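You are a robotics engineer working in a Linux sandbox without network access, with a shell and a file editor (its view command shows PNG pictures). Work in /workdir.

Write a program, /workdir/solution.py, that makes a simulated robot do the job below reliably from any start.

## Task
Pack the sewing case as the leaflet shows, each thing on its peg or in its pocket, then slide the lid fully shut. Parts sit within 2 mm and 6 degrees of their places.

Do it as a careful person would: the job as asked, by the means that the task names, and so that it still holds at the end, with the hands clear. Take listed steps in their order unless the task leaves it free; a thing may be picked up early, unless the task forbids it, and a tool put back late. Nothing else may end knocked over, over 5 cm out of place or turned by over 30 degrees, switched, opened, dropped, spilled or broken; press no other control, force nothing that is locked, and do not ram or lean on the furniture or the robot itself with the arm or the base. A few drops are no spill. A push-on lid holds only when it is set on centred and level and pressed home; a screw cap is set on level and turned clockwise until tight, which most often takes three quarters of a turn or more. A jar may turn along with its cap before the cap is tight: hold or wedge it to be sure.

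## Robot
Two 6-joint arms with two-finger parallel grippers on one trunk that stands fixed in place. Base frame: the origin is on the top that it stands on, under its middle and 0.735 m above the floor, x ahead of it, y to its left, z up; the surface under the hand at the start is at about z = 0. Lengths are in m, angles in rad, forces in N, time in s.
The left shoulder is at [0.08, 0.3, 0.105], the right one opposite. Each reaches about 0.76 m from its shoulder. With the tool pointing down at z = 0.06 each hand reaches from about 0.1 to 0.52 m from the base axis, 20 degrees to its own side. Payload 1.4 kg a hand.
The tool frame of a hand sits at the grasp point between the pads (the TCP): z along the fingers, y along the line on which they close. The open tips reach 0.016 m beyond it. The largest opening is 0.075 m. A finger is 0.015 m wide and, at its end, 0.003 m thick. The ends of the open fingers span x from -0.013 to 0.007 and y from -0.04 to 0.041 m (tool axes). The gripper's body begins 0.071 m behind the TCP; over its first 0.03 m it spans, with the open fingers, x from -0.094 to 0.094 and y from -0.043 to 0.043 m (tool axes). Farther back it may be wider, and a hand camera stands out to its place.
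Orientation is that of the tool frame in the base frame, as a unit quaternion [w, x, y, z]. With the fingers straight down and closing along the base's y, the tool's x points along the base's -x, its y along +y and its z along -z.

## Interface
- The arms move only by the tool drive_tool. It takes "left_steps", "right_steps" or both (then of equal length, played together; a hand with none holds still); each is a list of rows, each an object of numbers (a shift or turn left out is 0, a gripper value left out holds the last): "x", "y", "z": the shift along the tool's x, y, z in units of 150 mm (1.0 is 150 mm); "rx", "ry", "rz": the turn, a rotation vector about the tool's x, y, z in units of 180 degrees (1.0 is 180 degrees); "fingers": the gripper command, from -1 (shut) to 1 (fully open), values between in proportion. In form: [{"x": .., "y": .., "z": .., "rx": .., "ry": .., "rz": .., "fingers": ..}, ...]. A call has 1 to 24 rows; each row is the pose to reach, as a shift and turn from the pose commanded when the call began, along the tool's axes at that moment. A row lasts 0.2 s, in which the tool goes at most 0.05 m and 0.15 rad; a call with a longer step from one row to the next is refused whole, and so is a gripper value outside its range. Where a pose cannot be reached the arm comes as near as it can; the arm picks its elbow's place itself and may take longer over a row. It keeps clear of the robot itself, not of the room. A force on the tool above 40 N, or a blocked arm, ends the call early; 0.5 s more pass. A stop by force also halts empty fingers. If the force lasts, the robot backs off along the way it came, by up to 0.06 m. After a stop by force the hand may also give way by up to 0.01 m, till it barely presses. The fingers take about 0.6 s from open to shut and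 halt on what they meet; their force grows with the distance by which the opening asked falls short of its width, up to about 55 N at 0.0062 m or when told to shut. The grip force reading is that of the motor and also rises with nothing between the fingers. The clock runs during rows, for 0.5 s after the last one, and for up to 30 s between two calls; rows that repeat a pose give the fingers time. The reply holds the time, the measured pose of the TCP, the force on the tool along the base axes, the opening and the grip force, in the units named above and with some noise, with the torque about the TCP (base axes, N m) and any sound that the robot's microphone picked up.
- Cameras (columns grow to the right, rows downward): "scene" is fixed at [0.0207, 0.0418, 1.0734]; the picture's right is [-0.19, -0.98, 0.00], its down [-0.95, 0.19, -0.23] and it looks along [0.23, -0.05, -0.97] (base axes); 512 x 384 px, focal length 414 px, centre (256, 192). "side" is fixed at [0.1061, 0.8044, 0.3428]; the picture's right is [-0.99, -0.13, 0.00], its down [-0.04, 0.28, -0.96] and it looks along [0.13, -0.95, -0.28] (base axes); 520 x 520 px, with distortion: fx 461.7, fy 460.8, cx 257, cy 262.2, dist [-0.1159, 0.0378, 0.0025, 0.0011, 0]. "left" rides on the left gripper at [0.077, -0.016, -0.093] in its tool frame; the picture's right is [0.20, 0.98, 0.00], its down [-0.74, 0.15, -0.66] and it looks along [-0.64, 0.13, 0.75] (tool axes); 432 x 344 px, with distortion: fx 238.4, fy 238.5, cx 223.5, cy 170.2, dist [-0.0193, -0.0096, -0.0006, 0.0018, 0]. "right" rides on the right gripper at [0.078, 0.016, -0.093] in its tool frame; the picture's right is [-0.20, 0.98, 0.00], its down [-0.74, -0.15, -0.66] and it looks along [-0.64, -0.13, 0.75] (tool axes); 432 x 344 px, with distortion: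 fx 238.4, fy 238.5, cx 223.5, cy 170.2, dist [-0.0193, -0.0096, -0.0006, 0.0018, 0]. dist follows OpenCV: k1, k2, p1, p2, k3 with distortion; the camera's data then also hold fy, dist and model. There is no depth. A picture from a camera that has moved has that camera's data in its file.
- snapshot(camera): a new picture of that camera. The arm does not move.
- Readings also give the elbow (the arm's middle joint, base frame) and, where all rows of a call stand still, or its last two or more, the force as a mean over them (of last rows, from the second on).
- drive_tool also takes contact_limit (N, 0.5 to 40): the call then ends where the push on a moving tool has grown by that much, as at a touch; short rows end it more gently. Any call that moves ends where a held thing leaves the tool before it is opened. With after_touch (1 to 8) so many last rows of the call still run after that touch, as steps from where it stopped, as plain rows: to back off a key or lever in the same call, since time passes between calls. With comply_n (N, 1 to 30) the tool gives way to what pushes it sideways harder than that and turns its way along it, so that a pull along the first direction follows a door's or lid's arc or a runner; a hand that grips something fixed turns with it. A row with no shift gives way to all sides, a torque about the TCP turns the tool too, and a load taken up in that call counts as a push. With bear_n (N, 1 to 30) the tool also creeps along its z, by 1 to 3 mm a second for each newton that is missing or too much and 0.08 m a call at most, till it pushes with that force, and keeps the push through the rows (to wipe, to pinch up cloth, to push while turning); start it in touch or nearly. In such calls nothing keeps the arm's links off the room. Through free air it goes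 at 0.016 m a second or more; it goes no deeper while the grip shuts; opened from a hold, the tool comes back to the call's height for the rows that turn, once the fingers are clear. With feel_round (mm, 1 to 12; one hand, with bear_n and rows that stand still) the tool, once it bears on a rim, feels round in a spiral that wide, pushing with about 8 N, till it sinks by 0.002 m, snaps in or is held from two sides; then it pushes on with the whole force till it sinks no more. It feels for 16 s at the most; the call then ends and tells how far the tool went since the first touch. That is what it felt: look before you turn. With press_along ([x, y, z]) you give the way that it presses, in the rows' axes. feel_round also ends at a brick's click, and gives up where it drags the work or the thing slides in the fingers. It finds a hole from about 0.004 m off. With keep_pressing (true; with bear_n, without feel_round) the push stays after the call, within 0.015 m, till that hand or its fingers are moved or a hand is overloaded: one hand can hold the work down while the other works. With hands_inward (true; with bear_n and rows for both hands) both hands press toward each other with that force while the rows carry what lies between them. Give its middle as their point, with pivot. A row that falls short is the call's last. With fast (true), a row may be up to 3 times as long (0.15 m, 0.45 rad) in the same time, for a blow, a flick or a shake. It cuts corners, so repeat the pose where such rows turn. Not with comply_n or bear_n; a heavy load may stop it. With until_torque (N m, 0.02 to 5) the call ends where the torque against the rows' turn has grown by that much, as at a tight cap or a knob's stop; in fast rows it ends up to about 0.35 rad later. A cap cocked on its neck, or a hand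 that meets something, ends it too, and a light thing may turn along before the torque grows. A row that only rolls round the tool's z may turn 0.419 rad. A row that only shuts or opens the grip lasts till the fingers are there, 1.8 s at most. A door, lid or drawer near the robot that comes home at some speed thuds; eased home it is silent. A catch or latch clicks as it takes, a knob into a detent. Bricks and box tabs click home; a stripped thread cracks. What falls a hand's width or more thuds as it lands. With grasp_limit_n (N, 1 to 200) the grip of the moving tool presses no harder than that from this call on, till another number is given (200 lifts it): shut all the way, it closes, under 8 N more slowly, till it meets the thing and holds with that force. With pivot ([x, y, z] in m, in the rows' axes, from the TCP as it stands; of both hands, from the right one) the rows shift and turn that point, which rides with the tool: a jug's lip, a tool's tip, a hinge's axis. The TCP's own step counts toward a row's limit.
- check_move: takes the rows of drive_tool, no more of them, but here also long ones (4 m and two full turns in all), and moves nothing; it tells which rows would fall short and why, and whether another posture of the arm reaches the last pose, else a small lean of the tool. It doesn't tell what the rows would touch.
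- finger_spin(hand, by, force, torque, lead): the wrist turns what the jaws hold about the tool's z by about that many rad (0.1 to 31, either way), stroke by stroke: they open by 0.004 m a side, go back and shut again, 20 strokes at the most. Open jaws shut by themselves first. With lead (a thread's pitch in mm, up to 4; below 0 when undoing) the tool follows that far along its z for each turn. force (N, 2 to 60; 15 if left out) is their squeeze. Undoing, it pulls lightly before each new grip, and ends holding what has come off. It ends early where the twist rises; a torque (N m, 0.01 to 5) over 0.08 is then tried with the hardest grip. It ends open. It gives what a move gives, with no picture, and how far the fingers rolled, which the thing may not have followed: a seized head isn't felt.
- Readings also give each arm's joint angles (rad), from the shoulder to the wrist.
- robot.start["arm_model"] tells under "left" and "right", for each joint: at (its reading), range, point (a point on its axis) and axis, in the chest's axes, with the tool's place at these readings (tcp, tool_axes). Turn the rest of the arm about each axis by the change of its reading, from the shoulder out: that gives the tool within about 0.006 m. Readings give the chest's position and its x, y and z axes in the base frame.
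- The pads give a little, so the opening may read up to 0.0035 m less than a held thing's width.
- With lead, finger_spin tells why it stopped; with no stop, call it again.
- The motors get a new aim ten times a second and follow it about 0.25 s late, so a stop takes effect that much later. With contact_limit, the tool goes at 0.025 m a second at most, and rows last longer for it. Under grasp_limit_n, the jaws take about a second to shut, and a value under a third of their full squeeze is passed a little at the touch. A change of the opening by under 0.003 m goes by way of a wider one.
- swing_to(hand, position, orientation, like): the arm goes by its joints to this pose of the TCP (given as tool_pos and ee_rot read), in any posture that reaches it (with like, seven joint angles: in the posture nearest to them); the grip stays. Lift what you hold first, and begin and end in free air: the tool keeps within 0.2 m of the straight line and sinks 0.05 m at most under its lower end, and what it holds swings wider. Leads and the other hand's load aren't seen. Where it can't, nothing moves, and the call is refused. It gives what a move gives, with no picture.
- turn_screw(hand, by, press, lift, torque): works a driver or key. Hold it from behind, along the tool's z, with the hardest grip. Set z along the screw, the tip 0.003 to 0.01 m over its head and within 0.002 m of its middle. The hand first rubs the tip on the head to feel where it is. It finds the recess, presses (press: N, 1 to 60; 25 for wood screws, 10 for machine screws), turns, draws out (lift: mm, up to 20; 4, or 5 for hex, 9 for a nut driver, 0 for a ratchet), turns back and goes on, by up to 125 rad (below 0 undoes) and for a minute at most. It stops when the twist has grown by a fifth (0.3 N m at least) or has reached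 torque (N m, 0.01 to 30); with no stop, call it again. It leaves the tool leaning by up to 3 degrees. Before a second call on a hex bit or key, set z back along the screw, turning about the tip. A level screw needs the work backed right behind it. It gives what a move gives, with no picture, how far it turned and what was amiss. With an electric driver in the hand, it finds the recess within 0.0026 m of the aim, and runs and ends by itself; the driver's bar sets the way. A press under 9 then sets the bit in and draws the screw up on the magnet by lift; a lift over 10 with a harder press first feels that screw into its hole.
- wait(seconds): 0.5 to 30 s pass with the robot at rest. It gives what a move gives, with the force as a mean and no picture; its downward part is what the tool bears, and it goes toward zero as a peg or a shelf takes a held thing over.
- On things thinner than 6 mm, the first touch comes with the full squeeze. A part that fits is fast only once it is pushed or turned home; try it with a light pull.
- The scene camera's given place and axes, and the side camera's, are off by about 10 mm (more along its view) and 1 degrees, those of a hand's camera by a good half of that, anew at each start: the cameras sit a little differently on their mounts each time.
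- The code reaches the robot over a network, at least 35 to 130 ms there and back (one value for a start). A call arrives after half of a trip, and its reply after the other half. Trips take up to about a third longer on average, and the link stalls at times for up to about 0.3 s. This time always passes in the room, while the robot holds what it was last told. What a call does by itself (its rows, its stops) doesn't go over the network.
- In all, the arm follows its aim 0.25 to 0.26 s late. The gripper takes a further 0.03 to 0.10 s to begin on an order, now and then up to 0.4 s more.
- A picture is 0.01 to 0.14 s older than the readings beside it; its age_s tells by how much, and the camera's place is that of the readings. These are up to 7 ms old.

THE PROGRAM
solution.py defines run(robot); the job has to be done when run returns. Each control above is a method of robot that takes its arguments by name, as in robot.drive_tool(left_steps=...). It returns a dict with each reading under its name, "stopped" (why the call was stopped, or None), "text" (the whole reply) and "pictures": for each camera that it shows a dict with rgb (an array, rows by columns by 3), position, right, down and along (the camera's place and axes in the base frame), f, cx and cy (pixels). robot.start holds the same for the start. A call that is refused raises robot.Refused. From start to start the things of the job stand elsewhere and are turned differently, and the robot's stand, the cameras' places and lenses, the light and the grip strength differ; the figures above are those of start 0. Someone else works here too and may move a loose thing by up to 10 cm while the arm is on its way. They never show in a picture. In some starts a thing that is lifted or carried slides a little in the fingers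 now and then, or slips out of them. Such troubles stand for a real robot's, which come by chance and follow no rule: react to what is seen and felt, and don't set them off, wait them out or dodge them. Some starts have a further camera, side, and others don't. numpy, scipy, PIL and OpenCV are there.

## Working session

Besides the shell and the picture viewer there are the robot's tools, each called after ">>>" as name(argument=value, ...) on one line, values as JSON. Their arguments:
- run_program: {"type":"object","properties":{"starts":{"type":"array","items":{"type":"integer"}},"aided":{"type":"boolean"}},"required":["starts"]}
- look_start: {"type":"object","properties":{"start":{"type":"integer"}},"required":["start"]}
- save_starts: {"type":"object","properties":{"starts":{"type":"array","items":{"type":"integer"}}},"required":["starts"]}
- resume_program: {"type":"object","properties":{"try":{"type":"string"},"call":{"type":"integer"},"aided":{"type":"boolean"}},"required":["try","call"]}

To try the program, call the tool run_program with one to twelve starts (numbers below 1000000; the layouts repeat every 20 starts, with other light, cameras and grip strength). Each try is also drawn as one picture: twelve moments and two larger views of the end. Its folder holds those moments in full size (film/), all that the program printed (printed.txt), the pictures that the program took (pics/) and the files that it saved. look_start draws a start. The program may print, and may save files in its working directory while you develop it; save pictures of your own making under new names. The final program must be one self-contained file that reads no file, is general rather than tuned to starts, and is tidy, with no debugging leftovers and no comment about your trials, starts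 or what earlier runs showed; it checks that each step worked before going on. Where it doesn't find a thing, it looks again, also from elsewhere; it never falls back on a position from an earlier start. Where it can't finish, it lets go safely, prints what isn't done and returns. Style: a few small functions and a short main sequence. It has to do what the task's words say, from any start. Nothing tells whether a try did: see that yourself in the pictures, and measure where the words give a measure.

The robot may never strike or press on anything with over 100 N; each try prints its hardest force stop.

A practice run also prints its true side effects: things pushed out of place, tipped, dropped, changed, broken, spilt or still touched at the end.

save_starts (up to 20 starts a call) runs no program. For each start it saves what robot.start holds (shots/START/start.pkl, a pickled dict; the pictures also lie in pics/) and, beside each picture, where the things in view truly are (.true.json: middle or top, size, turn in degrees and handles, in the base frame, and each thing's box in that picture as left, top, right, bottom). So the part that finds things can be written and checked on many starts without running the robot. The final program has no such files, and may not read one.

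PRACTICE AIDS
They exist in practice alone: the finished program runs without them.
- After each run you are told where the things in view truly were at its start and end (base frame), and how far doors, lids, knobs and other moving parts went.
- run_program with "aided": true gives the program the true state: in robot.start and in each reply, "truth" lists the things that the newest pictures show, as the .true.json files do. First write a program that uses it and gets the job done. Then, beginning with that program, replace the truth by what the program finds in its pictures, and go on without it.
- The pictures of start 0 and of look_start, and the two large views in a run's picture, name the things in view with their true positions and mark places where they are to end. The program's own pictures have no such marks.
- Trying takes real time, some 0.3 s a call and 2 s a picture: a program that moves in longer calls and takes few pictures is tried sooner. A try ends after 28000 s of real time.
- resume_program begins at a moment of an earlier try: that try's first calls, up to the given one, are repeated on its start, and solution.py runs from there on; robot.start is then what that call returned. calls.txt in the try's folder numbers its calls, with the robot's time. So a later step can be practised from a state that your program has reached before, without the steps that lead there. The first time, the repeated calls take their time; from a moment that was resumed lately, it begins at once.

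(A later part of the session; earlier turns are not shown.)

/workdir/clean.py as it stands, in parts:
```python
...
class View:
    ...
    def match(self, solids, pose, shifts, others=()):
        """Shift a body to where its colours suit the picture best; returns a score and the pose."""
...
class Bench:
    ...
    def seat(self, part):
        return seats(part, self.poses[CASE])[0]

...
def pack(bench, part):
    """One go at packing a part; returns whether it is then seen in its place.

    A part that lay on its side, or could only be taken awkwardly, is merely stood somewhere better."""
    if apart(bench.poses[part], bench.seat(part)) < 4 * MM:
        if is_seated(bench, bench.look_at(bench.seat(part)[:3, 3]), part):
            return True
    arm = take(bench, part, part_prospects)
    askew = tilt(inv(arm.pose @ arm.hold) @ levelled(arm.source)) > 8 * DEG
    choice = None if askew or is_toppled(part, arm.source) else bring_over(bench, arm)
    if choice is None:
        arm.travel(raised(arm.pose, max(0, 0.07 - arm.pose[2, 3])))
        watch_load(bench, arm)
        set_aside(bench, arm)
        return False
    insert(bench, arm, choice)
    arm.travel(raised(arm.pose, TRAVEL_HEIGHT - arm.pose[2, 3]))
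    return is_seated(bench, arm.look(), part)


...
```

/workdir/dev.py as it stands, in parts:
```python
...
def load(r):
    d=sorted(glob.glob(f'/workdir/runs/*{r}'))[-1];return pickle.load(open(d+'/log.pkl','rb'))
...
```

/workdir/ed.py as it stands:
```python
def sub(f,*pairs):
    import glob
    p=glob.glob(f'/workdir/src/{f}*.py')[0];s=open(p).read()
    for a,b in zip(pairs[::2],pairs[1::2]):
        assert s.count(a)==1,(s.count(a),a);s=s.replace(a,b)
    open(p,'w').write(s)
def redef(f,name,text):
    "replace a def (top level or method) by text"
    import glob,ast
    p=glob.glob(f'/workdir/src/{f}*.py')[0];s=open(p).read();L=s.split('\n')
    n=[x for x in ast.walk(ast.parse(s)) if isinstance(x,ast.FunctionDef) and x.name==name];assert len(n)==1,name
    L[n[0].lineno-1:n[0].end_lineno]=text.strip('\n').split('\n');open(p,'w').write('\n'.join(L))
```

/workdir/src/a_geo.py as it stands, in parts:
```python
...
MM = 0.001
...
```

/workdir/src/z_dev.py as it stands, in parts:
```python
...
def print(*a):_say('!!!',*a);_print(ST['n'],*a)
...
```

```bash
cd /workdir && sed -n '/===== needle/,/===== lid/p' runs/030_start91/trace.txt | cut -c1-150; echo; sed -n '/===== blue/,/===== thimble/p' runs/030_start89/trace.txt | cut -c1-150 | awk 'NR<62 || NR>125'
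```

```text
205 ===== needle case cpu 70
205 cal [ 0.2  0.8 -0.7  0.8  0.  -2.8] [ 0.2  0.7 -0.3  0.5  1.2  1. ] [358.3  39.3   6.6] h-90 t0.6
206  grip left [222.4  47.9  29.8] h88 t0.0 open 32 cost 2.4
208 pic 39 left
208   track case True 0.61 [357.4  36.9   6.6] h-90 t0.6
208   spot needle case True 0.77 [221.3  48.2  14.7] h89 t1.8
209  grip left [221.3  48.2  29.2] h89 t0.0 open 32 cost 2.4
212    settle 1 [ 0.2  0.4 -1.1]
213  took needle case w 15.3 [-0.4 -0.  13.4] axis [-0.  0.]
215 pic 40 left
215   held 0.63 [ 0.8 -0.1 10.4] axis [-0.1  0.7]
215   track case True 0.68 [357.1  40.5   6.2] h-90 t0.3
219 pic 41 left
219   held 0.60 [ 1.  -0.1 10.2] axis [0.2 0.8]
219   track case True 0.63 [356.5  39.6   6.4] h-90 t0.2
220     at [-1.1  0.5  5.8] F [-1.9, 2.6, -0.2]
221     at [ 1.  -0.9  6.7] F [0.7, -1.0, -0.8]
222     at [-0.9  1.   7. ] F [-0.3, 0.1, -1.1]
223     at [-0.4  0.7  7. ] F [1.3, 0.1, 0.0]
224     at [ 0.4 -0.6  6.8] F [2.4, -1.3, 0.3]
225     at [-0.4  0.2  6.9] F [1.0, -0.5, -0.2]
226     at [ 0.1 -0.2  7.3] F [0.6, -1.6, -0.9]
226    settle 7 [ 0.1 -0.2 -0.7]
227     at [-0.  -0.5  0.7] F [1.1, -2.0, 3.3]
228     at [-0.2 -0.7  0.3] F [2.1, -3.3, 7.0]
228  lower_in True
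233 pic 42 left
233   track case True 0.65 [355.6  39.2   6.5] h-90 t0.2
233   seated needle case True 0.60 [0.8 0.4 0.4] h0 t0.4
236 pic 43 left
236   track case True 0.60 [357.4  39.    6.8] h-90 t0.5
236   seated needle case True 0.41 [-0.  -0.8 -0.3] h0 t1.1
236 ===== lid cpu 76

 59 ===== blue reel cpu 34
 59 cal [-0.3  1.1 -0.8  1.5  1.5  2.2] [ 0.8 -0.6  0.7 -1.8  0.3  3.3] [337.   22.2   6.4] h-88 t0.2
 61  grip right [ 131.5 -205.2   36.9] h-180 t3.9 open 46 cost 2.3
 63 pic 13 right
 63   spot tape True 0.78 [ 156.5 -273.9   15.3] h1 t0.8
 63   spot blue reel True 0.67 [ 135.8 -200.4   17.9] h1 t9.4
 64  grip right [ 136.5 -200.4   32.7] h-180 t10.6 open 46 cost 1.6
 68    settle 2 [-0.4  0.6 -0.1]
 69  took blue reel w 29.1 [-2.3 -0.  14.5] axis [19.4  0. ]
 72 pic 14 right
 72   held 0.66 [-2.6  0.2 14.8] axis [23.4 -0.4]
 72   track case True 0.67 [340.2  23.1  10.4] h-89 t0.0
 76 pic 15 right
 76   held 0.68 [-2.9  0.1 14.7] axis [24.7 -0.1]
 76   track case True 0.65 [340.7  22.6  10.8] h-89 t0.2
 77     at [-0.1  0.8 22.5] F [-0.3, -0.4, 0.0]
 78     at [-0.4 -2.1 20. ] F [0.6, -0.6, -0.8]
 79     at [-0.4 -1.2 19.7] F [1.2, 0.9, -0.7]
 80     at [-0.4  0.4 20.4] F [1.3, 1.1, -1.4]
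 81     at [ 0.8  0.1 20.7] F [0.3, 1.2, -0.5]
 82     at [-0.9  0.3 20.4] F [1.1, 0.7, -1.4]
 83     at [-0.3  0.5 21.6] F [1.2, 2.4, 0.0]
 83    settle 7 [-0.3  0.5 -0.4]
 84     at [-0.4  1.  13.5] F [0.5, 0.3, 0.6]
 85     at [-0.4  1.1  3.5] F [1.7, 3.4, 8.1]
 85  lower_in False
 87 pic 16 right
 87   held 0.68 [-3.2  0.1 14.7] axis [25.3 -0.2]
 87   track case True 0.66 [340.4  23.3  11.2] h-89 t0.1
 88     at [ 0.9  0.  21.2] F [2.4, 3.4, 0.9]
 89     at [-0.7 -2.4 19.9] F [0.4, -0.2, -1.4]
 90     at [-0.5 -1.3 20.1] F [-0.1, 1.4, -0.4]
 91     at [-0.4 -1.6 20.9] F [1.2, 2.5, -1.9]
 92     at [ 0.9  1.3 23.2] F [0.8, 2.7, 0.1]
 93     at [ 0.4 -0.2 21.8] F [0.1, -1.9, 0.3]
 93    settle 6 [ 0.4 -0.2 -0.2]
 94     at [-0.1  0.1 12.3] F [0.2, -0.2, 1.2]
 95     at [ 0.1 -0.2  4.4] F [0.8, 2.7, 8.2]
 95  lower_in False
 99 pic 17 right
 99   held 0.67 [-3.2  0.1 14.8] axis [25.5 -0.2]
 99   track case True 0.65 [340.4  23.3  11.1] h-89 t0.1
100     at [-0.5 -0.3 21.9] F [0.4, 0.7, -0.2]
100    settle 1 [-0.5 -0.3 -0.1]
101     at [-0.6  0.1 11.5] F [1.5, 1.4, 0.6]
102     at [-1.1  0.7  5.2] F [1.1, 1.8, 8.5]
102  lower_in False
104 pic 18 right
104   held 0.68 [-3.2  0.1 14.7] axis [25.3 -0.2]
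104   track case True 0.65 [340.3  23.1  10.8] h-89 t0.1
105     at [ 0.9  1.5 22.3] F [-1.2, -1.9, 0.2]
106     at [ 0.4  1.3 22.4] F [0.9, 2.0, -0.2]
107     at [-0.7 -0.4 21.3] F [0.5, -0.2, 0.5]
108     at [-0.  -0.  21.9] F [1.2, 2.0, -0.1]
108    settle 4 [-0.  -0.  -0.1]
109     at [-0.9 -0.3 12.1] F [0.2, 1.2, 0.7]
110     at [-0.8 -1.1  5.5] F [0.9, 2.5, 9.4]
110  lower_in False
113 pic 19 right
113   held 0.67 [-3.1  0.1 14.7] axis [25.3 -0.2]
113   track case True 0.66 [340.1  23.5  11.2] h-89 t0.0
167   track case True 0.64 [340.7  22.9  11.2] h-89 t0.1
168     at [-0.8  0.7 19.8] F [1.2, 2.3, 0.2]
169     at [-1.   0.2 19.1] F [2.4, 3.6, 0.3]
170     at [-0.4  0.  20.7] F [1.0, 0.7, -0.7]
171     at [ 0.7  0.2 21.3] F [0.6, 2.7, -0.3]
172     at [-1.  -0.6 19.4] F [0.8, 2.0, -0.1]
173     at [-0.1  0.5 20.7] F [0.7, 4.1, -0.5]
174     at [-2.2 -2.3 21. ] F [-0.6, -2.9, -2.2]
175     at [ 0.1  0.3 22.1] F [0.5, 0.0, 0.3]
175    settle 8 [0.1 0.3 0.1]
176     at [-0.2  0.7 13.4] F [-0.7, -0.9, 0.5]
177     at [-0.4  1.   5.6] F [1.7, 4.2, 10.4]
177  lower_in False
180 pic 26 right
180   held 0.68 [-3.2  0.1 14.7] axis [25.5 -0.2]
180   track case True 0.65 [341.1  22.4  11.1] h-89 t0.0
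181     at [ 0.1  1.1 22.5] F [-2.0, -0.3, 0.8]
182     at [-0.8 -0.8 20. ] F [-1.0, -2.1, 0.2]
183     at [-0.  -0.4 20.7] F [0.1, 1.2, -1.8]
184     at [-0.   0.7 20.3] F [1.5, 2.1, -0.2]
185     at [ 0.1  0.2 22. ] F [1.5, 2.9, -0.2]
185    settle 5 [0.1 0.2 0. ]
186     at [-0.8 -1.4 11.7] F [-0.1, 0.0, 0.5]
187     at [-2.  -1.2  5.6] F [-0.4, 3.1, 9.1]
187  lower_in False
191 pic 27 right
191   held 0.68 [-3.2  0.1 14.8] axis [25.6 -0.3]
191   track case True 0.66 [341.1  22.6  11.1] h-89 t0.1
192     at [-0.6 -1.4 21.7] F [-1.2, -2.2, -0.2]
193     at [-0.7  1.1 21.9] F [2.3, 4.5, 0.4]
194     at [-0.4 -0.8 20.7] F [-0.9, -1.6, -1.0]
195     at [-0.6 -0.1 20.9] F [0.2, -0.4, -1.0]
196     at [ 1.  -0.8 21.7] F [-0.1, 0.7, -0.1]
197     at [-0.2 -0.2 19.8] F [1.0, 2.4, -0.2]
198     at [ 0.2  0.8 20.8] F [1.2, 3.1, -0.7]
199     at [-0.2  0.1 22.9] F [1.0, 2.7, -0.8]
199    settle 8 [-0.2  0.1  0.9]
200     at [-0.1  1.2 12.2] F [0.0, 0.4, 1.0]
201     at [-0.   1.7  6. ] F [1.1, 3.5, 10.3]
201  lower_in False
205 pic 28 right
205   held 0.67 [-3.3  0.1 14.8] axis [25.6 -0.2]
205   track case True 0.66 [340.7  22.8  11.2] h-89 t0.0
206     at [-0.9  0.4 21.8] F [0.0, 0.3, 0.9]
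207     at [-1.9 -0.6 20.3] F [0.8, 0.6, 1.8]
208     at [-0.5 -1.3 21.1] F [1.6, 2.3, 1.2]
209     at [-0.9 -1.3 20.7] F [1.0, 0.7, -1.3]
210     at [ 0.1 -1.1 22.7] F [0.1, 2.9, 0.3]
211     at [ 0.   0.3 20.6] F [1.1, 0.6, 0.2]
212     at [-1.3 -0.8 20.3] F [1.8, 2.6, -0.6]
213     at [-1.  -0.6 21.3] F [1.6, 2.2, 0.9]
214     at [ 0.5  0.6 21.3] F [-0.4, 0.7, 0.3]
214    settle 9 [ 0.5  0.6 -0.7]
215     at [ 1.  -1.1 18.5] F [-1.2, -1.9, 1.8]
215  lower_in False
215 !!! Trying again: the blue reel does not go in
216  rest [ 207.  -150.1   35.8] h-30 t26.0
223 locate case
226 pic 29 right
226   track case True 0.63 [339.3  20.3   5.5] h-89 t0.2
226 locate blue reel
229 pic 30 right
229   track case True 0.59 [337.7  21.8   1.1] h-89 t0.6
229   spot blue reel True 0.67 [ 207.2 -153.    17.8] h-3 t0.4
229 cal [-1.   1.  -0.6  1.5  1.5  1.8] [ 0.8  0.2  0.4 -2.4  0.2  2.9] [341.7  24.7   3.1] h-89 t0.2
230  grip right [ 204.1 -153.    32.3] h180 t20.0 open 46 cost 0.5
232 pic 31 right
232   spot blue reel True 0.75 [ 209.8 -149.4   17.5] h1 t0.2
233  grip right [ 206.7 -149.4   32. ] h-180 t20.0 open 46 cost 0.5
237    settle 2 [ 0.2 -0.4 -0.7]
238  took blue reel w 29.1 [ 1.9  0.  13.9] axis [-19.6  -0. ]
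240 pic 32 right
240   held 0.63 [ 6.4 -0.  15.3] axis [-20.1   0.6]
240   track case True 0.66 [340.7  24.1   4.8] h-89 t0.5
244 pic 33 right
244   held 0.69 [ 6.2 -0.1 15.6] axis [-20.2   0.6]
244   track case True 0.67 [340.5  24.2   5.1] h-89 t0.4
245     at [-0.7  0.3 21.6] F [1.3, 1.1, -0.4]
246     at [-0.1  1.  21.9] F [1.2, 2.7, 0.4]
247     at [ 0.1  0.3 21.9] F [1.9, 2.2, 1.4]
247    settle 3 [ 0.1  0.3 -0.1]
248     at [-0.2  0.1  8.9] F [2.3, 3.1, 0.0]
249     at [-0.2  0.9 -1.1] F [1.5, 3.3, 5.5]
249  lower_in True
254 pic 34 right
254   track case True 0.64 [339.6  24.9   4.7] h-89 t0.6
254   seated blue reel True 0.66 [-0.3  0.  -0. ] h0 t0.6
257 pic 35 right
257   track case True 0.63 [341.5  23.8   4.2] h-89 t0.1
257   seated blue reel True 0.53 [-0.1  0.   0.1] h-0 t0.1
257 ===== thimble cpu 62
```

```bash
cd /workdir && cat > odd.py <<'E'
import pickle,sys,glob,re
for d in sorted(glob.glob(f'/workdir/runs/{sys.argv[1]}*')):
    L=pickle.load(open(d+'/log.pkl','rb'))
    for n,k,a,x in L['moves']:
        for l in x['text'].split('\n'):
            if not re.match(r'(time_s|left_|right_|chest|(left|right) joints allow|$)',l) : print(d[-8:],n,l[:200])
E
python3 odd.py 030 | awk '{k=$3$4$5$6$7; c[k]++; if(c[k]<8)print}' | head -60; sed -n '/===== blue/,/===== tape/p' runs/030_start88/trace.txt | cut -c1-150 | grep -v "     at"
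```

```text
_start82 171 stopped in row 9 (right hand): the held thing left the tool; the commanded pose is now the measured one
_start83 260 stopped in row 9 (right hand): the held thing left the tool; the commanded pose is now the measured one
_start88 230 left hand out of reach, approached as far as the arm can: row 1 (row 1: the arm can't take that pose from this posture; short by 0.0 m and 0.105 rad)
_start88 347 stopped in row 1 (left hand): the held thing left the tool; the commanded pose is now the measured one
_start89 465 stopped in row 5 (right hand): the held thing left the tool; the commanded pose is now the measured one
_start92 130 right hand out of reach, approached as far as the arm can: row 2 (row 2: the arm would meet the robot's body; short by 0.005 m and 0.0 rad)
_start93 263 stopped in row 5 (right hand): the held thing left the tool; the commanded pose is now the measured one
_start93 279 stopped in row 5 (right hand): the held thing left the tool; the commanded pose is now the measured one
 59 ===== blue reel cpu 37
 59 cal [-0.7  1.7 -1.4  3.4  1.3 -0.4] [ 1.1  0.4 -0.5  0.1  0.6 -1.2] [367.7  53.    6.9] h-88 t0.4
 60  grip left [229.3 -51.2  33.8] h105 t10.0 open 46 cost 0.3
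 62 pic 14 left
 62   spot blue reel True 0.61 [219.7 -57.1  22.6] h0 t1.1
 63  grip left [219.3 -55.6  37.5] h105 t10.0 open 46 cost 0.3
 66    settle 1 [0.9 0.4 0.2]
 69 !!! Trying again: the fingers missed the blue reel
 69 locate case
 72 pic 15 left
 72   track case True 0.62 [367.3  52.6   7.4] h-89 t0.3
 72 locate blue reel
 75 pic 16 left
 75   track case True 0.70 [365.   46.8   5.4] h-88 t0.4
 75   spot blue reel True 0.50 [ 254.7 -148.5   19.5] h-3 t1.0
 75 cal [-0.7  1.3 -0.9  3.4  1.4 -0. ] [ 1.3  0.4 -0.5  0.1  0.6 -1.2] [363.4  49.3   5.2] h-88 t0.3
 76  grip left [ 253.9 -147.1   34.3] h120 t10.0 open 46 cost 0.4
 78 pic 17 left
 78   spot blue reel True 0.63 [ 248.  -140.    22.4] h0 t0.9
 79  grip left [ 247.2 -138.6   37.3] h120 t10.0 open 46 cost 0.4
 85    settle 4 [-0.1 -0.1 -1.4]
 86  took blue reel w 29.3 [ 0.8  0.  13.5] axis [-9.8 -0. ]
 88 pic 18 left
 88   held 0.59 [-0.7  0.3 14.1] axis [-9.  -0.6]
 88   track case True 0.71 [365.1  52.4   5.9] h-88 t0.5
 92 pic 19 left
 92   held 0.67 [-0.5  0.2 13.7] axis [-8.8 -0.5]
 92   track case True 0.71 [364.4  52.3   5.3] h-88 t0.6
 97    settle 5 [-0.3  0.3 -0.8]
 99  lower_in True
104 pic 20 left
104   track case True 0.68 [363.9  51.1   5. ] h-88 t0.5
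104   seated blue reel True 0.57 [-0.2 -0.3 -0.2] h-0 t0.5
107 pic 21 left
107   track case True 0.65 [365.6  55.    6.3] h-88 t0.2
107   seated blue reel True 0.50 [-0.  -0.6 -0.1] h0 t0.3
107 ===== thimble cpu 49
107 cal [-0.6  1.1 -0.6  3.3  1.6  0.1] [ 1.4  0.4 -0.5  0.1  0.6 -1.2] [364.8  55.3   6.5] h-88 t0.2
109  grip left [454.  403.9  23.5] h111 t30.5 open 36 cost 1.1
111 pic 22 left
111   track case True 0.62 [366.   59.9  -0.9] h-87 t1.2
111   spot wax True 0.92 [430.  336.5  17.6] h83 t1.7
111   spot thimble True 0.61 [453.5 413.5  10.6] h-170 t87.4
112  grip left [452.6 418.9  19.7] h100 t38.0 open 36 cost 1.7
115    settle 1 [-0.2  0.1 -0.4]
116  took thimble w 16.5 [ 0.8  0.  10.3] axis [52.4 -0. ]
118 pic 23 left
118   held 0.33 [-6.5  0.5 22.3] axis [61.2  0.4]
118 !!! Trying again: the thimble is not properly in the fingers
119  rest [230.1 225.3  26.3] h60 t44.0
125 locate case
128 pic 24 left
128   track case True 0.62 [364.4  52.    7.3] h-88 t0.5
128 locate thimble
131 pic 25 left
131   spot thimble True 0.79 [238.3 238.3  16.7] h2 t5.3
131 cal [-0.6  0.4  0.3  3.2  1.5  0.3] [ 1.8  0.4 -0.5  0.1  0.6 -1.1] [362.2  54.7   7. ] h-88 t0.5
132  grip left [237.5 239.6  28.6] h120 t10.0 open 36 cost 1.4
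134 pic 26 left
134   track case True 0.58 [365.3  56.8   4.2] h-88 t0.2
134   spot thimble True 0.89 [233.1 239.1  17.9] h2 t3.0
135  grip left [232.3 240.4  29.7] h120 t10.0 open 36 cost 1.4
138    settle 1 [ 0.   0.8 -0. ]
139  took thimble w 18.2 [-0.2 -0.  12. ] axis [-9.8 -0. ]
141 pic 27 left
141   held 0.66 [-0.3  0.1 10.6] axis [-13.3  -0.1]
141   track case True 0.66 [360.   51.6   6.5] h-88 t0.5
145 pic 28 left
145   held 0.82 [0.  0.1 9.9] axis [-13.5  -0.1]
145   track case True 0.68 [359.5  52.5   6.9] h-88 t0.5
147    settle 2 [-0.   0.1 -0.3]
149  lower_in True
154 pic 29 left
154   track case True 0.65 [360.1  52.    6.6] h-88 t0.6
154   seated thimble True 0.93 [-0.5  0.1  0.1] h-0 t0.1
157 pic 30 left
157   track case True 0.67 [362.   56.8   7.3] h-88 t0.3
157   seated thimble True 0.71 [ 0.  -0.3  0. ] h0 t0.5
157 ===== tape cpu 60
```

```bash
cd /workdir && grep -E "seated|is_shut" runs/030_start84/trace.txt; grep -h "END" runs/030*/trace.txt; grep -h is_shut runs/030*/trace.txt; sed -n '/===== tape/,/===== pincushion/p' runs/030_start92/trace.txt | cut -c1-150 | grep -v "     at" | head -20; awk '$1>=215 && $1<=240' runs/030_start88/trace.txt | cut -c1-150
```

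```text
 61   seated red reel True 0.61 [0.  0.2 0. ] h-0 t0.8
 64   seated red reel True 0.66 [0.2 0.1 0.1] h0 t0.3
 90   seated blue reel True 0.67 [-0.2 -0.3 -0.2] h-0 t0.3
 93   seated blue reel True 0.61 [-0.4 -0.3 -0.2] h-0 t0.3
118   seated thimble True 0.94 [-0.6 -0.1  0. ] h-0 t0.4
121   seated thimble True 0.77 [-0.  -0.4 -0.1] h0 t0.3
153   seated tape True 0.62 [-0.2 -0.1  0.2] h0 t0.3
158   seated tape True 0.70 [-0.1  0.   0. ] h0 t1.2
186   seated pincushion True 0.64 [ 1.  -0.8  0.3] h0 t0.4
189   seated pincushion True 0.64 [ 0.4 -0.  -0.1] h0 t1.6
213   seated wax True 0.89 [ 0.5 -0.1  0.2] h0 t1.3
216   seated wax True 0.94 [ 0.6 -0.1 -0.1] h-0 t0.2
241   seated needle case True 0.54 [0.4 0.1 0.2] h0 t0.6
244   seated needle case True 0.46 [0.  0.1 0. ] h0 t1.0
290  is_shut True 0.62 0.63 [ 0.5  0.1 -0.1] felt gap 0.0
379 END pics 64 cpu 125
350 END pics 63 cpu 109
291 END pics 55 cpu 83
396 END pics 68 cpu 114
293 END pics 53 cpu 82
329 END pics 59 cpu 94
466 END pics 86 cpu 131
513 END pics 77 cpu 131
282 END pics 54 cpu 82
321 END pics 55 cpu 94
345 END pics 61 cpu 95
313 END pics 55 cpu 88
378  is_shut True 0.65 0.68 [-0.3  0.   0. ] felt gap 0.0
349  is_shut True 0.54 0.52 [-0.  -0.   0.2] felt gap 0.0
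290  is_shut True 0.62 0.63 [ 0.5  0.1 -0.1] felt gap 0.0
395  is_shut True 0.56 0.62 [-0.2 -0.  -0.1] felt gap 0.0
292  is_shut True 0.64 0.67 [-0.2  0.   0. ] felt gap 0.0
328  is_shut True 0.64 0.57 [ 0.1 -0.1  0.1] felt gap 0.0
465  is_shut True 0.64 0.67 [ 0.1 -0.1  0.1] felt gap 0.0
512  is_shut True 0.45 0.55 [-0.7  0.  -0.1] felt gap 0.0
281  is_shut True 0.43 0.64 [-0.3  0.   0.1] felt gap 0.3
320  is_shut True 0.67 0.69 [-0.  -0.   0.2] felt gap 0.0
344  is_shut True 0.39 0.62 [-0.4  0.1  0. ] felt gap 0.0
312  is_shut True 0.58 0.67 [-0.3 -0.1 -0.1] felt gap 0.0
122 ===== tape cpu 52
122 cal [-1.   0.7 -0.5  1.8 -0.8 -0.9] [ 0.2 -0.2 -0.1 -0.1  0.1  0.8] [363.4 -30.3   7. ] h-87 t0.3
124  grip right [ 187.8 -197.6   31.2] h-135 t0.0 open 60 cost 0.7
126 pic 22 right
126   track lid True 0.66 [ 342.1 -285.    22.4] h100 t0.5
126   spot tape True 0.78 [ 186.5 -196.9   18.8] h-1 t0.9
127  grip right [ 186.5 -196.9   33.8] h-135 t0.0 open 60 cost 0.7
131 !!! Trying again: the right arm stopped: out of reach
131 locate case
134 pic 23 right
134   track case True 0.68 [364.8 -31.6   8. ] h-87 t0.2
134 locate tape
137 pic 24 right
137   track case True 0.61 [365.  -25.3   4.5] h-87 t0.3
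137   spot tape True 0.80 [ 186.4 -196.5   17.9] h-2 t0.8
137 cal [-1.1  0.7 -0.4  1.8 -0.8 -0.9] [ 0.5  0.1 -0.3 -0.1  0.2  1.1] [365.4 -24.3   4.7] h-87 t0.1
138  grip right [ 186.4 -196.5   32.9] h-105 t0.0 open 60 cost 0.7
140 pic 25 right
140   track lid True 0.70 [ 344.1 -283.2   23.1] h100 t0.3
140   spot tape True 0.77 [ 188.2 -195.5   18.8] h2 t1.1
215 pic 39 left
215   held 0.69 [0.7 0.1 9.9] axis [-6.1  0.2]
216     at [-1.4 -1.1  9.5] F [-5.2, 4.9, -2.0]
217     at [ 2.  -1.8 12.6] F [0.5, -1.0, -0.2]
218     at [-1.5  0.5  8.6] F [-3.1, 4.3, -1.6]
219     at [ 0.9 -0.6 11.9] F [-1.9, 1.6, -1.2]
220     at [-0.5  0.5 10.5] F [-3.5, 4.3, -1.4]
221     at [0.3 0.  9. ] F [-2.8, 2.6, -1.1]
221    settle 6 [ 0.3  0.  -1. ]
222     at [1.2 0.8 0.8] F [2.8, -3.6, 2.2]
223     at [ 0.6  0.9 -0.8] F [1.4, -2.0, 6.2]
223  lower_in True
228 pic 40 left
228   seated pincushion True 0.58 [ 0.8 -0.6  0.4] h0 t1.3
231 !!! Trying again: the left arm stopped: out of reach
231 locate case
234 pic 41 left
234   track case True 0.54 [364.6  59.1   6.3] h-88 t0.1
234 locate pincushion
237 pic 42 left
237   track case True 0.64 [361.1  55.4   6.6] h-88 t0.5
237   spot pincushion True 0.68 [381.4  -4.1  34.3] h3 t1.1
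237 cal [-1.   0.4  0.3  3.2  1.6 -0.2] [ 1.8  0.6 -0.4 -0.4  0.7 -1.2] [361.1  55.6   6.6] h-88 t0.5
238  grip left [380.6  -1.1  42.7] h105 t20.0 open 68 cost 0.9
240 pic 43 left
240   spot pincushion True 0.60 [384.4  -0.3  34.3] h3 t0.7
```

```bash
cd /workdir && python3 - <<'E'
import pickle
L=pickle.load(open(f'/workdir/runs/030_start88/log.pkl','rb'))
for n,k,a,x in L['moves']:
    if 222<n<234: print(n,k,x['left_tool_pos'],x['left_joint angles'],x['left_ft_force'],len(a.get('left_steps',[])),a.get('left_steps',[0])[0])
print(L['model']['arm_model']['left']['range'])
E
awk '$1>=240 && $1<=275' runs/030_start88/trace.txt | cut -c1-150 | grep -v "    at"
```

```text
223 drive_tool [0.3871, -0.024, 0.0442] [0.815, 0.778, 0.0, 1.049, 1.171, 1.485, -0.752] [1.4, -2.0, 6.2] 3 {'x': 0.0191932, 'y': -0.0037076, 'z': 0.0651502, 'rx': 0.0029053, 'ry': 0.0101408, 'rz': -0.0013584}
224 drive_tool [0.3867, -0.0239, 0.0449] [0.815, 0.777, 0.0, 1.049, 1.173, 1.485, -0.752] [-0.7, 1.9, 0.0] 2 {'x': -0.0124888, 'y': -5.44e-05, 'z': -0.0707933, 'rx': -0.0018192, 'ry': -0.0010071, 'rz': 0.000218}
225 drive_tool [0.387, -0.0238, 0.0452] [0.815, 0.777, 0.0, 1.049, 1.173, 1.485, -0.752] [-1.7, 2.5, -0.7] 6 {'x': -0.0003514, 'y': 8.2e-06, 'z': 0.0001433, 'rx': 1.24e-05, 'ry': 2.6e-06, 'rz': 0.0, 'fingers': 0.528}
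226 drive_tool [0.3861, -0.0238, 0.0714] [0.817, 0.777, 0.0, 0.946, 1.276, 1.485, -0.754] [-2.7, 3.4, -1.1] 4 {'x': -0.0131463, 'y': 0.0027517, 'z': -0.087485, 'rx': -0.0019914, 'ry': -0.0011461, 'rz': -0.0002458}
227 drive_tool [0.3971, -0.035, 0.1215] [0.815, 0.831, 0.0, 0.651, 1.442, 1.485, -0.754] [-3.3, 4.7, -2.9] 7 {'x': -0.023455, 'y': 0.0032545, 'z': -0.1594154, 'rx': 1.21e-05, 'ry': 2.8e-06, 'rz': 1e-07}
230 drive_tool [0.4014, -0.0381, 0.1226] [0.813, 0.831, 0.0, 0.648, 1.422, 1.487, -0.754] [0.3, -0.6, 0.4] 18 {'x': -0.000319, 'y': -3.14e-05, 'z': 5.3e-05, 'rx': 1.25e-05, 'ry': 2.5e-06, 'rz': 0.0, 'fingers': 1.0}
231 swing_to [0.4014, -0.0381, 0.1226] [0.813, 0.831, 0.0, 0.648, 1.422, 1.487, -0.754] [-0.6, -0.2, 0.7] 0 0
233 drive_tool [0.3175, 0.1277, 0.1522] [0.557, -0.045, 0.0, 1.766, 1.054, 1.384, -0.492] [0.9, -0.1, 0.4] 10 {'x': -0.000305, 'y': -5.87e-05, 'z': 0.000174, 'rx': 1.56e-05, 'ry': -5e-07, 'rz': -7e-07, 'fingers': 1.0}
[[-2.58309, 3.01942], [-1.53589, 2.05949], [0.0, 0.0], [0.03491, 3.05433], [-1.53589, 1.53589], [0.03491, 3.10669], [-2.05949, 2.05949]]
240 pic 43 left
240   spot pincushion True 0.60 [384.4  -0.3  34.3] h3 t0.7
241  grip left [383.6   2.7  42.7] h105 t20.0 open 68 cost 1.0
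245    settle 1 [-0.3 -0.6  1. ]
246  took pincushion w 50.7 [0.9 0.  9.8] axis [-20.   0.]
248 pic 44 left
248   held 0.64 [-2.4 -0.1 13.5] axis [-19.8  -0.1]
252 pic 45 left
252   held 0.70 [-2.  -0.2 12.5] axis [-19.1  -0.3]
255    settle 3 [ 0.3 -0.3 -0.8]
257  lower_in True
262 pic 46 left
262   seated pincushion True 0.62 [0.2 1.1 0.4] h-0 t2.7
266 pic 47 right
266   track case True 0.67 [363.2  57.4   5.2] h-88 t0.4
266   seated pincushion True 0.59 [-0.   0.4  0.3] h-1 t2.8
266 ===== wax cpu 81
266 cal [-1.1  0.4  0.3  3.2  1.5 -0.2] [ 1.8  0.5 -0.3 -0.4  0.7 -1.3] [363.1  57.5   5.4] h-88 t0.3
268  grip left [430.  336.5  31.6] h-97 t0.0 open 32 cost 0.5
270 pic 48 left
270   spot wax True 0.92 [429.  332.3  18.9] h83 t0.4
271  grip left [429.  332.3  32.9] h-97 t0.0 open 32 cost 0.5
274    settle 1 [-0.2  0.1  0.7]
275  took wax w 15.6 [ 0.1 -0.  14.7] axis [-0.1 -0. ]
```

```bash
cd /workdir && python3 - <<'E'
from ed import *
sub('h_','bench.seat(part)) < 4 * MM:','bench.seat(part)) < 8 * MM:')
import pickle,glob,numpy as np
for d in sorted(glob.glob('/workdir/runs/02[2-7]*')+glob.glob('/workdir/runs/030*')):
    try:L=pickle.load(open(d+'/log.pkl','rb'))
    except: continue
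    M=L['moves']
    for i,(n,k,a,x) in enumerate(M):
        if x['stopped'] and 'left the tool' in x['stopped']:
            h='left' if '(left hand' in x['stopped'] else 'right'
            st=(L.get('states') or {}).get(n-1)
            if st:
                c=st['poses']['case'];p=np.linalg.inv(c)@np.r_[x[h+'_tool_pos'],1]
                print(d[-12:],n,st['arms'][h]['load'],x['stopped'][11:18],M[i-1][3][h+'_tool_pos'],x[h+'_tool_pos'],'in case',(p[:3]*1000).round(),'dt %.1f'%(x['time_s']-M[i-1][3]['time_s']))
E
```

```text
/022_start14 194 wax row 2 ( [0.2892, 0.1318, 0.0564] [0.2871, 0.1339, 0.0522] in case [-308. -182.   47.] dt 0.9
/022_start14 298 lid row 5 ( [0.4249, -0.439, 0.031] [0.4264, -0.4395, 0.1025] in case [232.  54.  95.] dt 2.1
/022_start39 351 lid row 5 ( [0.3653, -0.3331, 0.0356] [0.3629, -0.333, 0.1089] in case [290.  11. 102.] dt 2.5
/022_start39 367 lid row 5 ( [0.3652, -0.3364, 0.0328] [0.3636, -0.3358, 0.1046] in case [293.  13.  98.] dt 2.2
/023_start50 119 tape row 9 ( [0.249, -0.2324, 0.0322] [0.314, -0.1184, 0.1081] in case [ -72. -100.  103.] dt 2.3
/024_start52 290 lid row 5 ( [0.339, -0.2909, 0.0292] [0.3364, -0.2908, 0.1002] in case [262. -37.  99.] dt 2.1
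/027_start68 75 blue reel row 11  [0.2149, -0.0678, 0.0432] [0.3175, -0.0116, 0.1195] in case [ 57. -45. 114.] dt 2.9
/027_start72 271 lid row 5 ( [0.338, -0.2923, 0.0284] [0.3373, -0.2921, 0.099] in case [265. -39.  97.] dt 2.2
/030_start82 171 pincushion row 9 ( [0.1512, 0.0676, 0.0296] [0.2639, 0.0153, 0.1049] in case [ -97. -122.   99.] dt 2.5
/030_start83 260 needle case row 9 ( [0.2588, -0.0295, 0.0283] [0.3439, -0.072, 0.114] in case [ 45. -49. 108.] dt 2.6
/030_start88 347 None row 1 ( [0.3181, 0.0036, 0.0433] [0.32, 0.0046, 0.0495] in case [ 51. -44.  43.] dt 1.9
/030_start89 465 lid row 5 ( [0.3604, -0.2436, 0.0998] [0.3253, -0.2078, 0.0997] in case [226. -14.  93.] dt 2.1
/030_start93 263 lid row 5 ( [0.3768, -0.2455, 0.0298] [0.3756, -0.2453, 0.0971] in case [353. -19.  95.] dt 2.4
/030_start93 279 lid row 5 ( [0.3757, -0.2472, 0.0295] [0.3751, -0.2472, 0.0988] in case [357. -19.  96.] dt 2.1
```

```bash
cd /workdir && awk '$1>=168 && $1<=200' runs/030_start82/trace.txt | cut -c1-150 | grep -v "    at" | grep -v "track case"; echo; awk '$1>=255 && $1<=290' runs/030_start83/trace.txt | cut -c1-150 | grep -v "    at"| grep -v "track case"; echo;  awk '$1>=300 && $1<=420' runs/030_start88/trace.txt | cut -c1-150 | grep -v "track case" | awk '/    at/{l=$0;next} {if(l&&/lower_in/)print l; l=""; print}'
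```

```text
169    settle 4 [ 0.5 -0.5 -0.3]
170  took pincushion w 50.9 [-0.6  0.   8.9] axis [-19.4  -0. ]
171 STOPPED stopped in row 9 (right hand): the held thing left the tool; the commanded pose is now the measured one
172 !!! Trying again: the right arm stopped: stopped in row 9 (right hand): the held thing left the tool; the commanded pose is now the measured one
173  rest [281.1 156.5  30.9] h-105 t20.0
179 locate case
182 pic 30 right
182 locate pincushion
185 pic 31 right
188 pic 32 scene
191 pic 33 left
191   spot pincushion True 0.63 [152.6  57.2  16.1] h-3 t3.3
191 cal [-0.1  0.3 -0.5 -1.1 -2.5 -2.7] [ 0.6  0.   0.1 -0.7  2.4  0.1] [394.1 -87.2   4.4] h-90 t0.3
193  grip right [152.6  57.2  25.1] h-120 t0.0 open 68 cost 0.7
195 pic 34 right
195   spot pincushion True 0.61 [151.5  53.6  21. ] h-0 t0.7
196  grip right [151.5  53.6  30. ] h-120 t0.0 open 68 cost 0.7

255  grip right [256.5 -18.3  28.2] h-89 t0.0 open 32 cost 2.5
258    settle 1 [-0.1  0.3 -0.3]
259  took needle case w 15.4 [ 0.3 -0.  14.2] axis [0.1 0. ]
260 STOPPED stopped in row 9 (right hand): the held thing left the tool; the commanded pose is now the measured one
261 !!! Trying again: the right arm stopped: stopped in row 9 (right hand): the held thing left the tool; the commanded pose is now the measured one
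261 locate case
264 pic 47 right
264 locate needle case
267 pic 48 right
267   spot needle case True 0.57 [253.3 -17.5  11.9] h91 t1.4
267 cal [-1.2  0.7 -0.5  0.5 -0.2 -2.9] [ 0.2 -0.4  0.4 -2.7 -2.   1.1] [391.  -24.    4.8] h-89 t0.2
269  grip left [253.2 -16.   26.2] h91 t10.0 open 32 cost 2.8
271 pic 49 left
271   spot needle case True 0.71 [253.3 -16.4  15.7] h92 t0.5
272  grip left [253.2 -14.9  30. ] h92 t10.0 open 32 cost 2.8
278    settle 4 [ 0.3  0.  -0.2]
279  took needle case w 15.1 [ 1.  -0.  14.2] axis [-10.3  -0. ]
281 pic 50 left
281   held 0.77 [ 1.9 -0.1 13.1] axis [-10.7   0.1]
288 pic 51 left
288   held 0.52 [ 2.1 -0.2 12.8] axis [-11.1   0. ]

300 pic 53 left
300   spot needle case True 0.72 [226.   62.5  16.1] h92 t2.3
301  grip left [226.   62.5  30.6] h92 t0.0 open 32 cost 2.4
306    settle 1 [-0.3 -0.4 -0.6]
307  took needle case w 15.4 [ 0.3  0.  13.9] axis [0. 0.]
309 pic 54 left
309   held 0.75 [ 1.2 -0.1 11.2] axis [-0.3  0.8]
313 pic 55 left
313   held 0.58 [ 2.  -0.4 10.1] axis [-0.6  1.1]
318    settle 5 [ 0.3 -0.5  0.6]
320     at [ 1.2 -1.3  2.2] F [1.0, -2.3, 8.9]
320  lower_in False
322 pic 56 left
322   held 0.57 [ 1.7 -0.2 10.5] axis [1.7 0.1]
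325    settle 3 [ 0.3 -0.3 -0.3]
327     at [ 0.5 -0.  -0.7] F [0.8, -1.4, 5.8]
327  lower_in True
332 pic 57 left
332   seated needle case True 0.62 [-0.1  0.1 -0. ] h-0 t1.1
335 pic 58 left
335   seated needle case False 0.39 [-0.7  0.4  0.4] h0 t1.7
338 pic 59 left
338   seated needle case False 0.39 [0.1 0.4 0.2] h1 t1.6
338 cal [-1.   0.5  0.3  3.1  1.6 -0.2] [ 1.8  0.5 -0.3 -0.4  0.7 -1.2] [362.1  56.3   7. ] h-88 t0.5
339  grip left [317.6  21.1  40.6] h92 t0.0 open 24 cost 6.7
341 pic 60 left
341   spot needle case True 0.71 [316.9  23.2  28.6] h92 t9.4
342  grip left [317.6  22.9  41.1] h92 t4.1 open 25 cost 8.6
346    settle 2 [-0.1  0.1  0.7]
347 STOPPED stopped in row 1 (left hand): the held thing left the tool; the commanded pose is now the measured one
348 !!! Trying again: the left arm stopped: stopped in row 1 (left hand): the held thing left the tool; the commanded pose is now the measured one
348 locate case
351 pic 61 left
351 locate needle case
354 pic 62 left
354   spot needle case True 0.51 [318.3  27.   28. ] h93 t2.3
354 cal [-1.1  0.4  0.4  3.1  1.6 -0.3] [ 1.8  0.5 -0.3 -0.4  0.7 -1.1] [363.5  59.8   6.4] h-88 t0.2
356  grip right [318.3  27.   42.5] h-87 t0.0 open 24 cost 6.6
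359 pic 63 right
359   spot needle case True 0.55 [317.4  17.7  27.9] h92 t2.2
360  grip right [317.4  17.7  42.4] h-88 t0.0 open 24 cost 6.4
363    settle 1 [ 0.3 -0.  -1.7]
364  took needle case w 15.0 [-0.1  0.  12.8] axis [0.2 0. ]
366 pic 64 right
366   held 0.80 [-1.4  0.2 15.6] axis [0.  1.6]
370 pic 65 right
370   held 0.56 [-1.4  0.2 15.7] axis [-0.2  1.4]
377    settle 7 [ 0.  -0.  -0.1]
379     at [ 0.9 -0.9 -0. ] F [2.2, 2.9, 6.9]
379  lower_in True
384 pic 66 right
384   seated needle case True 0.55 [-0.   0.4  0. ] h0 t0.1
387 pic 67 right
387   seated needle case False 0.54 [ 0.1  3.1 -0.8] h0 t0.3
390 pic 68 right
390   seated needle case True 0.48 [-0.   0.2  0.1] h0 t0.3
394 pic 69 left
394   seated needle case True 0.48 [0.5 0.1 0.1] h-0 t0.8
394 ===== lid cpu 117
394 cal [-1.1  0.4  0.4  3.1  1.6 -0.3] [ 1.9  0.5 -0.1 -0.6  0.7 -1.1] [360.6  57.5   6. ] h-89 t0.4
396  grip right [ 382.4 -308.9   29.1] h-150 t20.0 open 36 cost 0.2
398 pic 70 right
398   track lid True 0.67 [ 390.5 -296.7   18.1] h77 t0.6
399  grip right [ 387.9 -298.3   27.5] h-148 t20.0 open 36 cost 0.2
409    settle 6 [-0.7  0.  -0.7]
410  took lid w 21.1 [-0.4 -0.5  9.5] axis [-20.7   1. ]
413 pic 71 right
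413   held 0.59 [-1.4 -0.4  8.9] axis [-21.    0.8]
413    LID [221.9  -9.1  22.5] [-1.4 -0.3 -0.4] gap inf
418 pic 72 right
418   held 0.58 [-1.3 -0.4  8.9] axis [-20.9   0.7]
418    LID [209.9  14.5  16.4] [3.4 2.5 0.3] gap inf
419     miss [ 3.6  2.1 -3.4] [-0.9 -0.2 -0.3] F [3.5, 0.1, 0.0]
420     miss [ 4.5  8.3 -1.5] [ 0.8 -0.4 -1.3] F [4.3, -0.9, 0.2]
```

```bash
cd /workdir && grep -E "seated.*False" runs/02[3-9]*/trace.txt runs/030*/trace.txt | sed 's/runs.//;s/.trace.txt//' ; echo; for p in "red reel" "blue reel" thimble tape pincushion wax "needle case"; do echo -n "$p: "; grep -hE "seated $p True" runs/02[6-9]*/trace.txt runs/030*/trace.txt | sed 's/.*True //' | cut -c1-4 | sort | awk '{a[NR]=$1} END{print NR, a[1],a[2],a[3],a[4],a[5],a[int(NR/2)]}'; done; cat seatb.py
```

```text
023_start41:163   seated pincushion False 0.54 [-0.1 -0.   2.4] h-0 t2.0
023_start44:170   seated pincushion False 0.64 [0.5 0.2 2.1] h-0 t2.1
023_start46:179   seated pincushion False 0.54 [-0.2 -0.1  2. ] h0 t1.4
027_start62:252   seated needle case False 0.52 [ 0.4 -1.3 -0.7] h0 t2.1
027_start64:286   seated needle case False 0.39 [-0.3 -0.1 -0.1] h0 t0.6
028_start60:432   seated needle case False 0.47 [ 0.5  3.3 -0.8] h0 t0.1
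030_start87:275   seated needle case False 0.54 [ 0.   3.  -0.7] h0 t0.2
030_start88:335   seated needle case False 0.39 [-0.7  0.4  0.4] h0 t1.7
030_start88:338   seated needle case False 0.39 [0.1 0.4 0.2] h1 t1.6
030_start88:387   seated needle case False 0.54 [ 0.1  3.1 -0.8] h0 t0.3

red reel: 70 0.47 0.51 0.53 0.53 0.53 0.61
blue reel: 66 0.50 0.53 0.53 0.53 0.54 0.61
thimble: 58 0.45 0.56 0.59 0.63 0.67 0.84
tape: 58 0.41 0.49 0.53 0.56 0.56 0.69
pincushion: 55 0.51 0.52 0.53 0.53 0.54 0.60
wax: 54 0.83 0.83 0.85 0.86 0.86 0.91
needle case: 56 0.41 0.42 0.43 0.43 0.44 0.51
from dev import *
from multiprocessing import Pool
SL=[(2,2,.1,.5,.5,.5),(1,1,.1,.5,.5,.5)]
def job(r):
  out=[];seen=[]
  for i,l in enumerate(load(r)['log']):
    if l['cam']=='scene':continue
    a=l['after']['arms'][l['cam']]
    if a['load'] or 'is_shut' in l['why'] or 'push_lid' in l['why'] or not l['after']['packed']:continue
    v=view_of(l)
    for n in l['after']['packed']:
        st=dict(l['after']);st['packed']=[x for x in st['packed'] if x!=n];b=bench_of(st);t=BY[n];seat=seats(t,b.poses[CASE])[0];ray=(seat-v.pose)[:3,3]
        if norm(ray)>.24 or not b.shows_case(v) or visible_share(v,t,raised(seat,.006),b.others(t))<.9:continue
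        row=[]
        for k,s in enumerate(SL):
            sc,p=measure(v,t,seat,square(0,1),s,b.others(t),rot(between(Z,unit(ray))));e=(p-seat)[:3,3]*1000;up=unit(Z-unit(ray)*unit(ray)[2])
            row.append([sc*100,norm(np.cross(e,unit(ray))),e@up,tilt(inv(seat)@p)/DEG])
        out.append((n,r.split('start')[1],i,row,row[0][1]>1.3 and label(draw(v,[(t.solids,seat)]+b.others(t),3,400),r[9:]+':%d %.1f'%(i,row[0][1]))))
  return out
np.set_printoptions(precision=1,suppress=True,linewidth=200)
with Pool(2) as p:R=sum(p.map(job,sys.argv[1:],1),[])
for t in PARTS:
    A=np.array([r[3] for r in R if r[0]==t.name and r[:2]!=('needle case','50')]);print(t.name,len(A))
    for k in range(len(SL)):print('   ',k,'min %.0f'%A[:,k,0].min(),'off',np.percentile(A[:,k,1],[50,90,100]),'up %.1f'%np.median(A[:,k,2]),'tilt',np.percentile(A[:,k,3],[50,90,100]))
for r in R:
    if r[:2]==('needle case','50'):print(r[2],*np.array(r[3]))
save('a',grid([r[4] for r in R if np.ndim(r[4])][:12],4))
```

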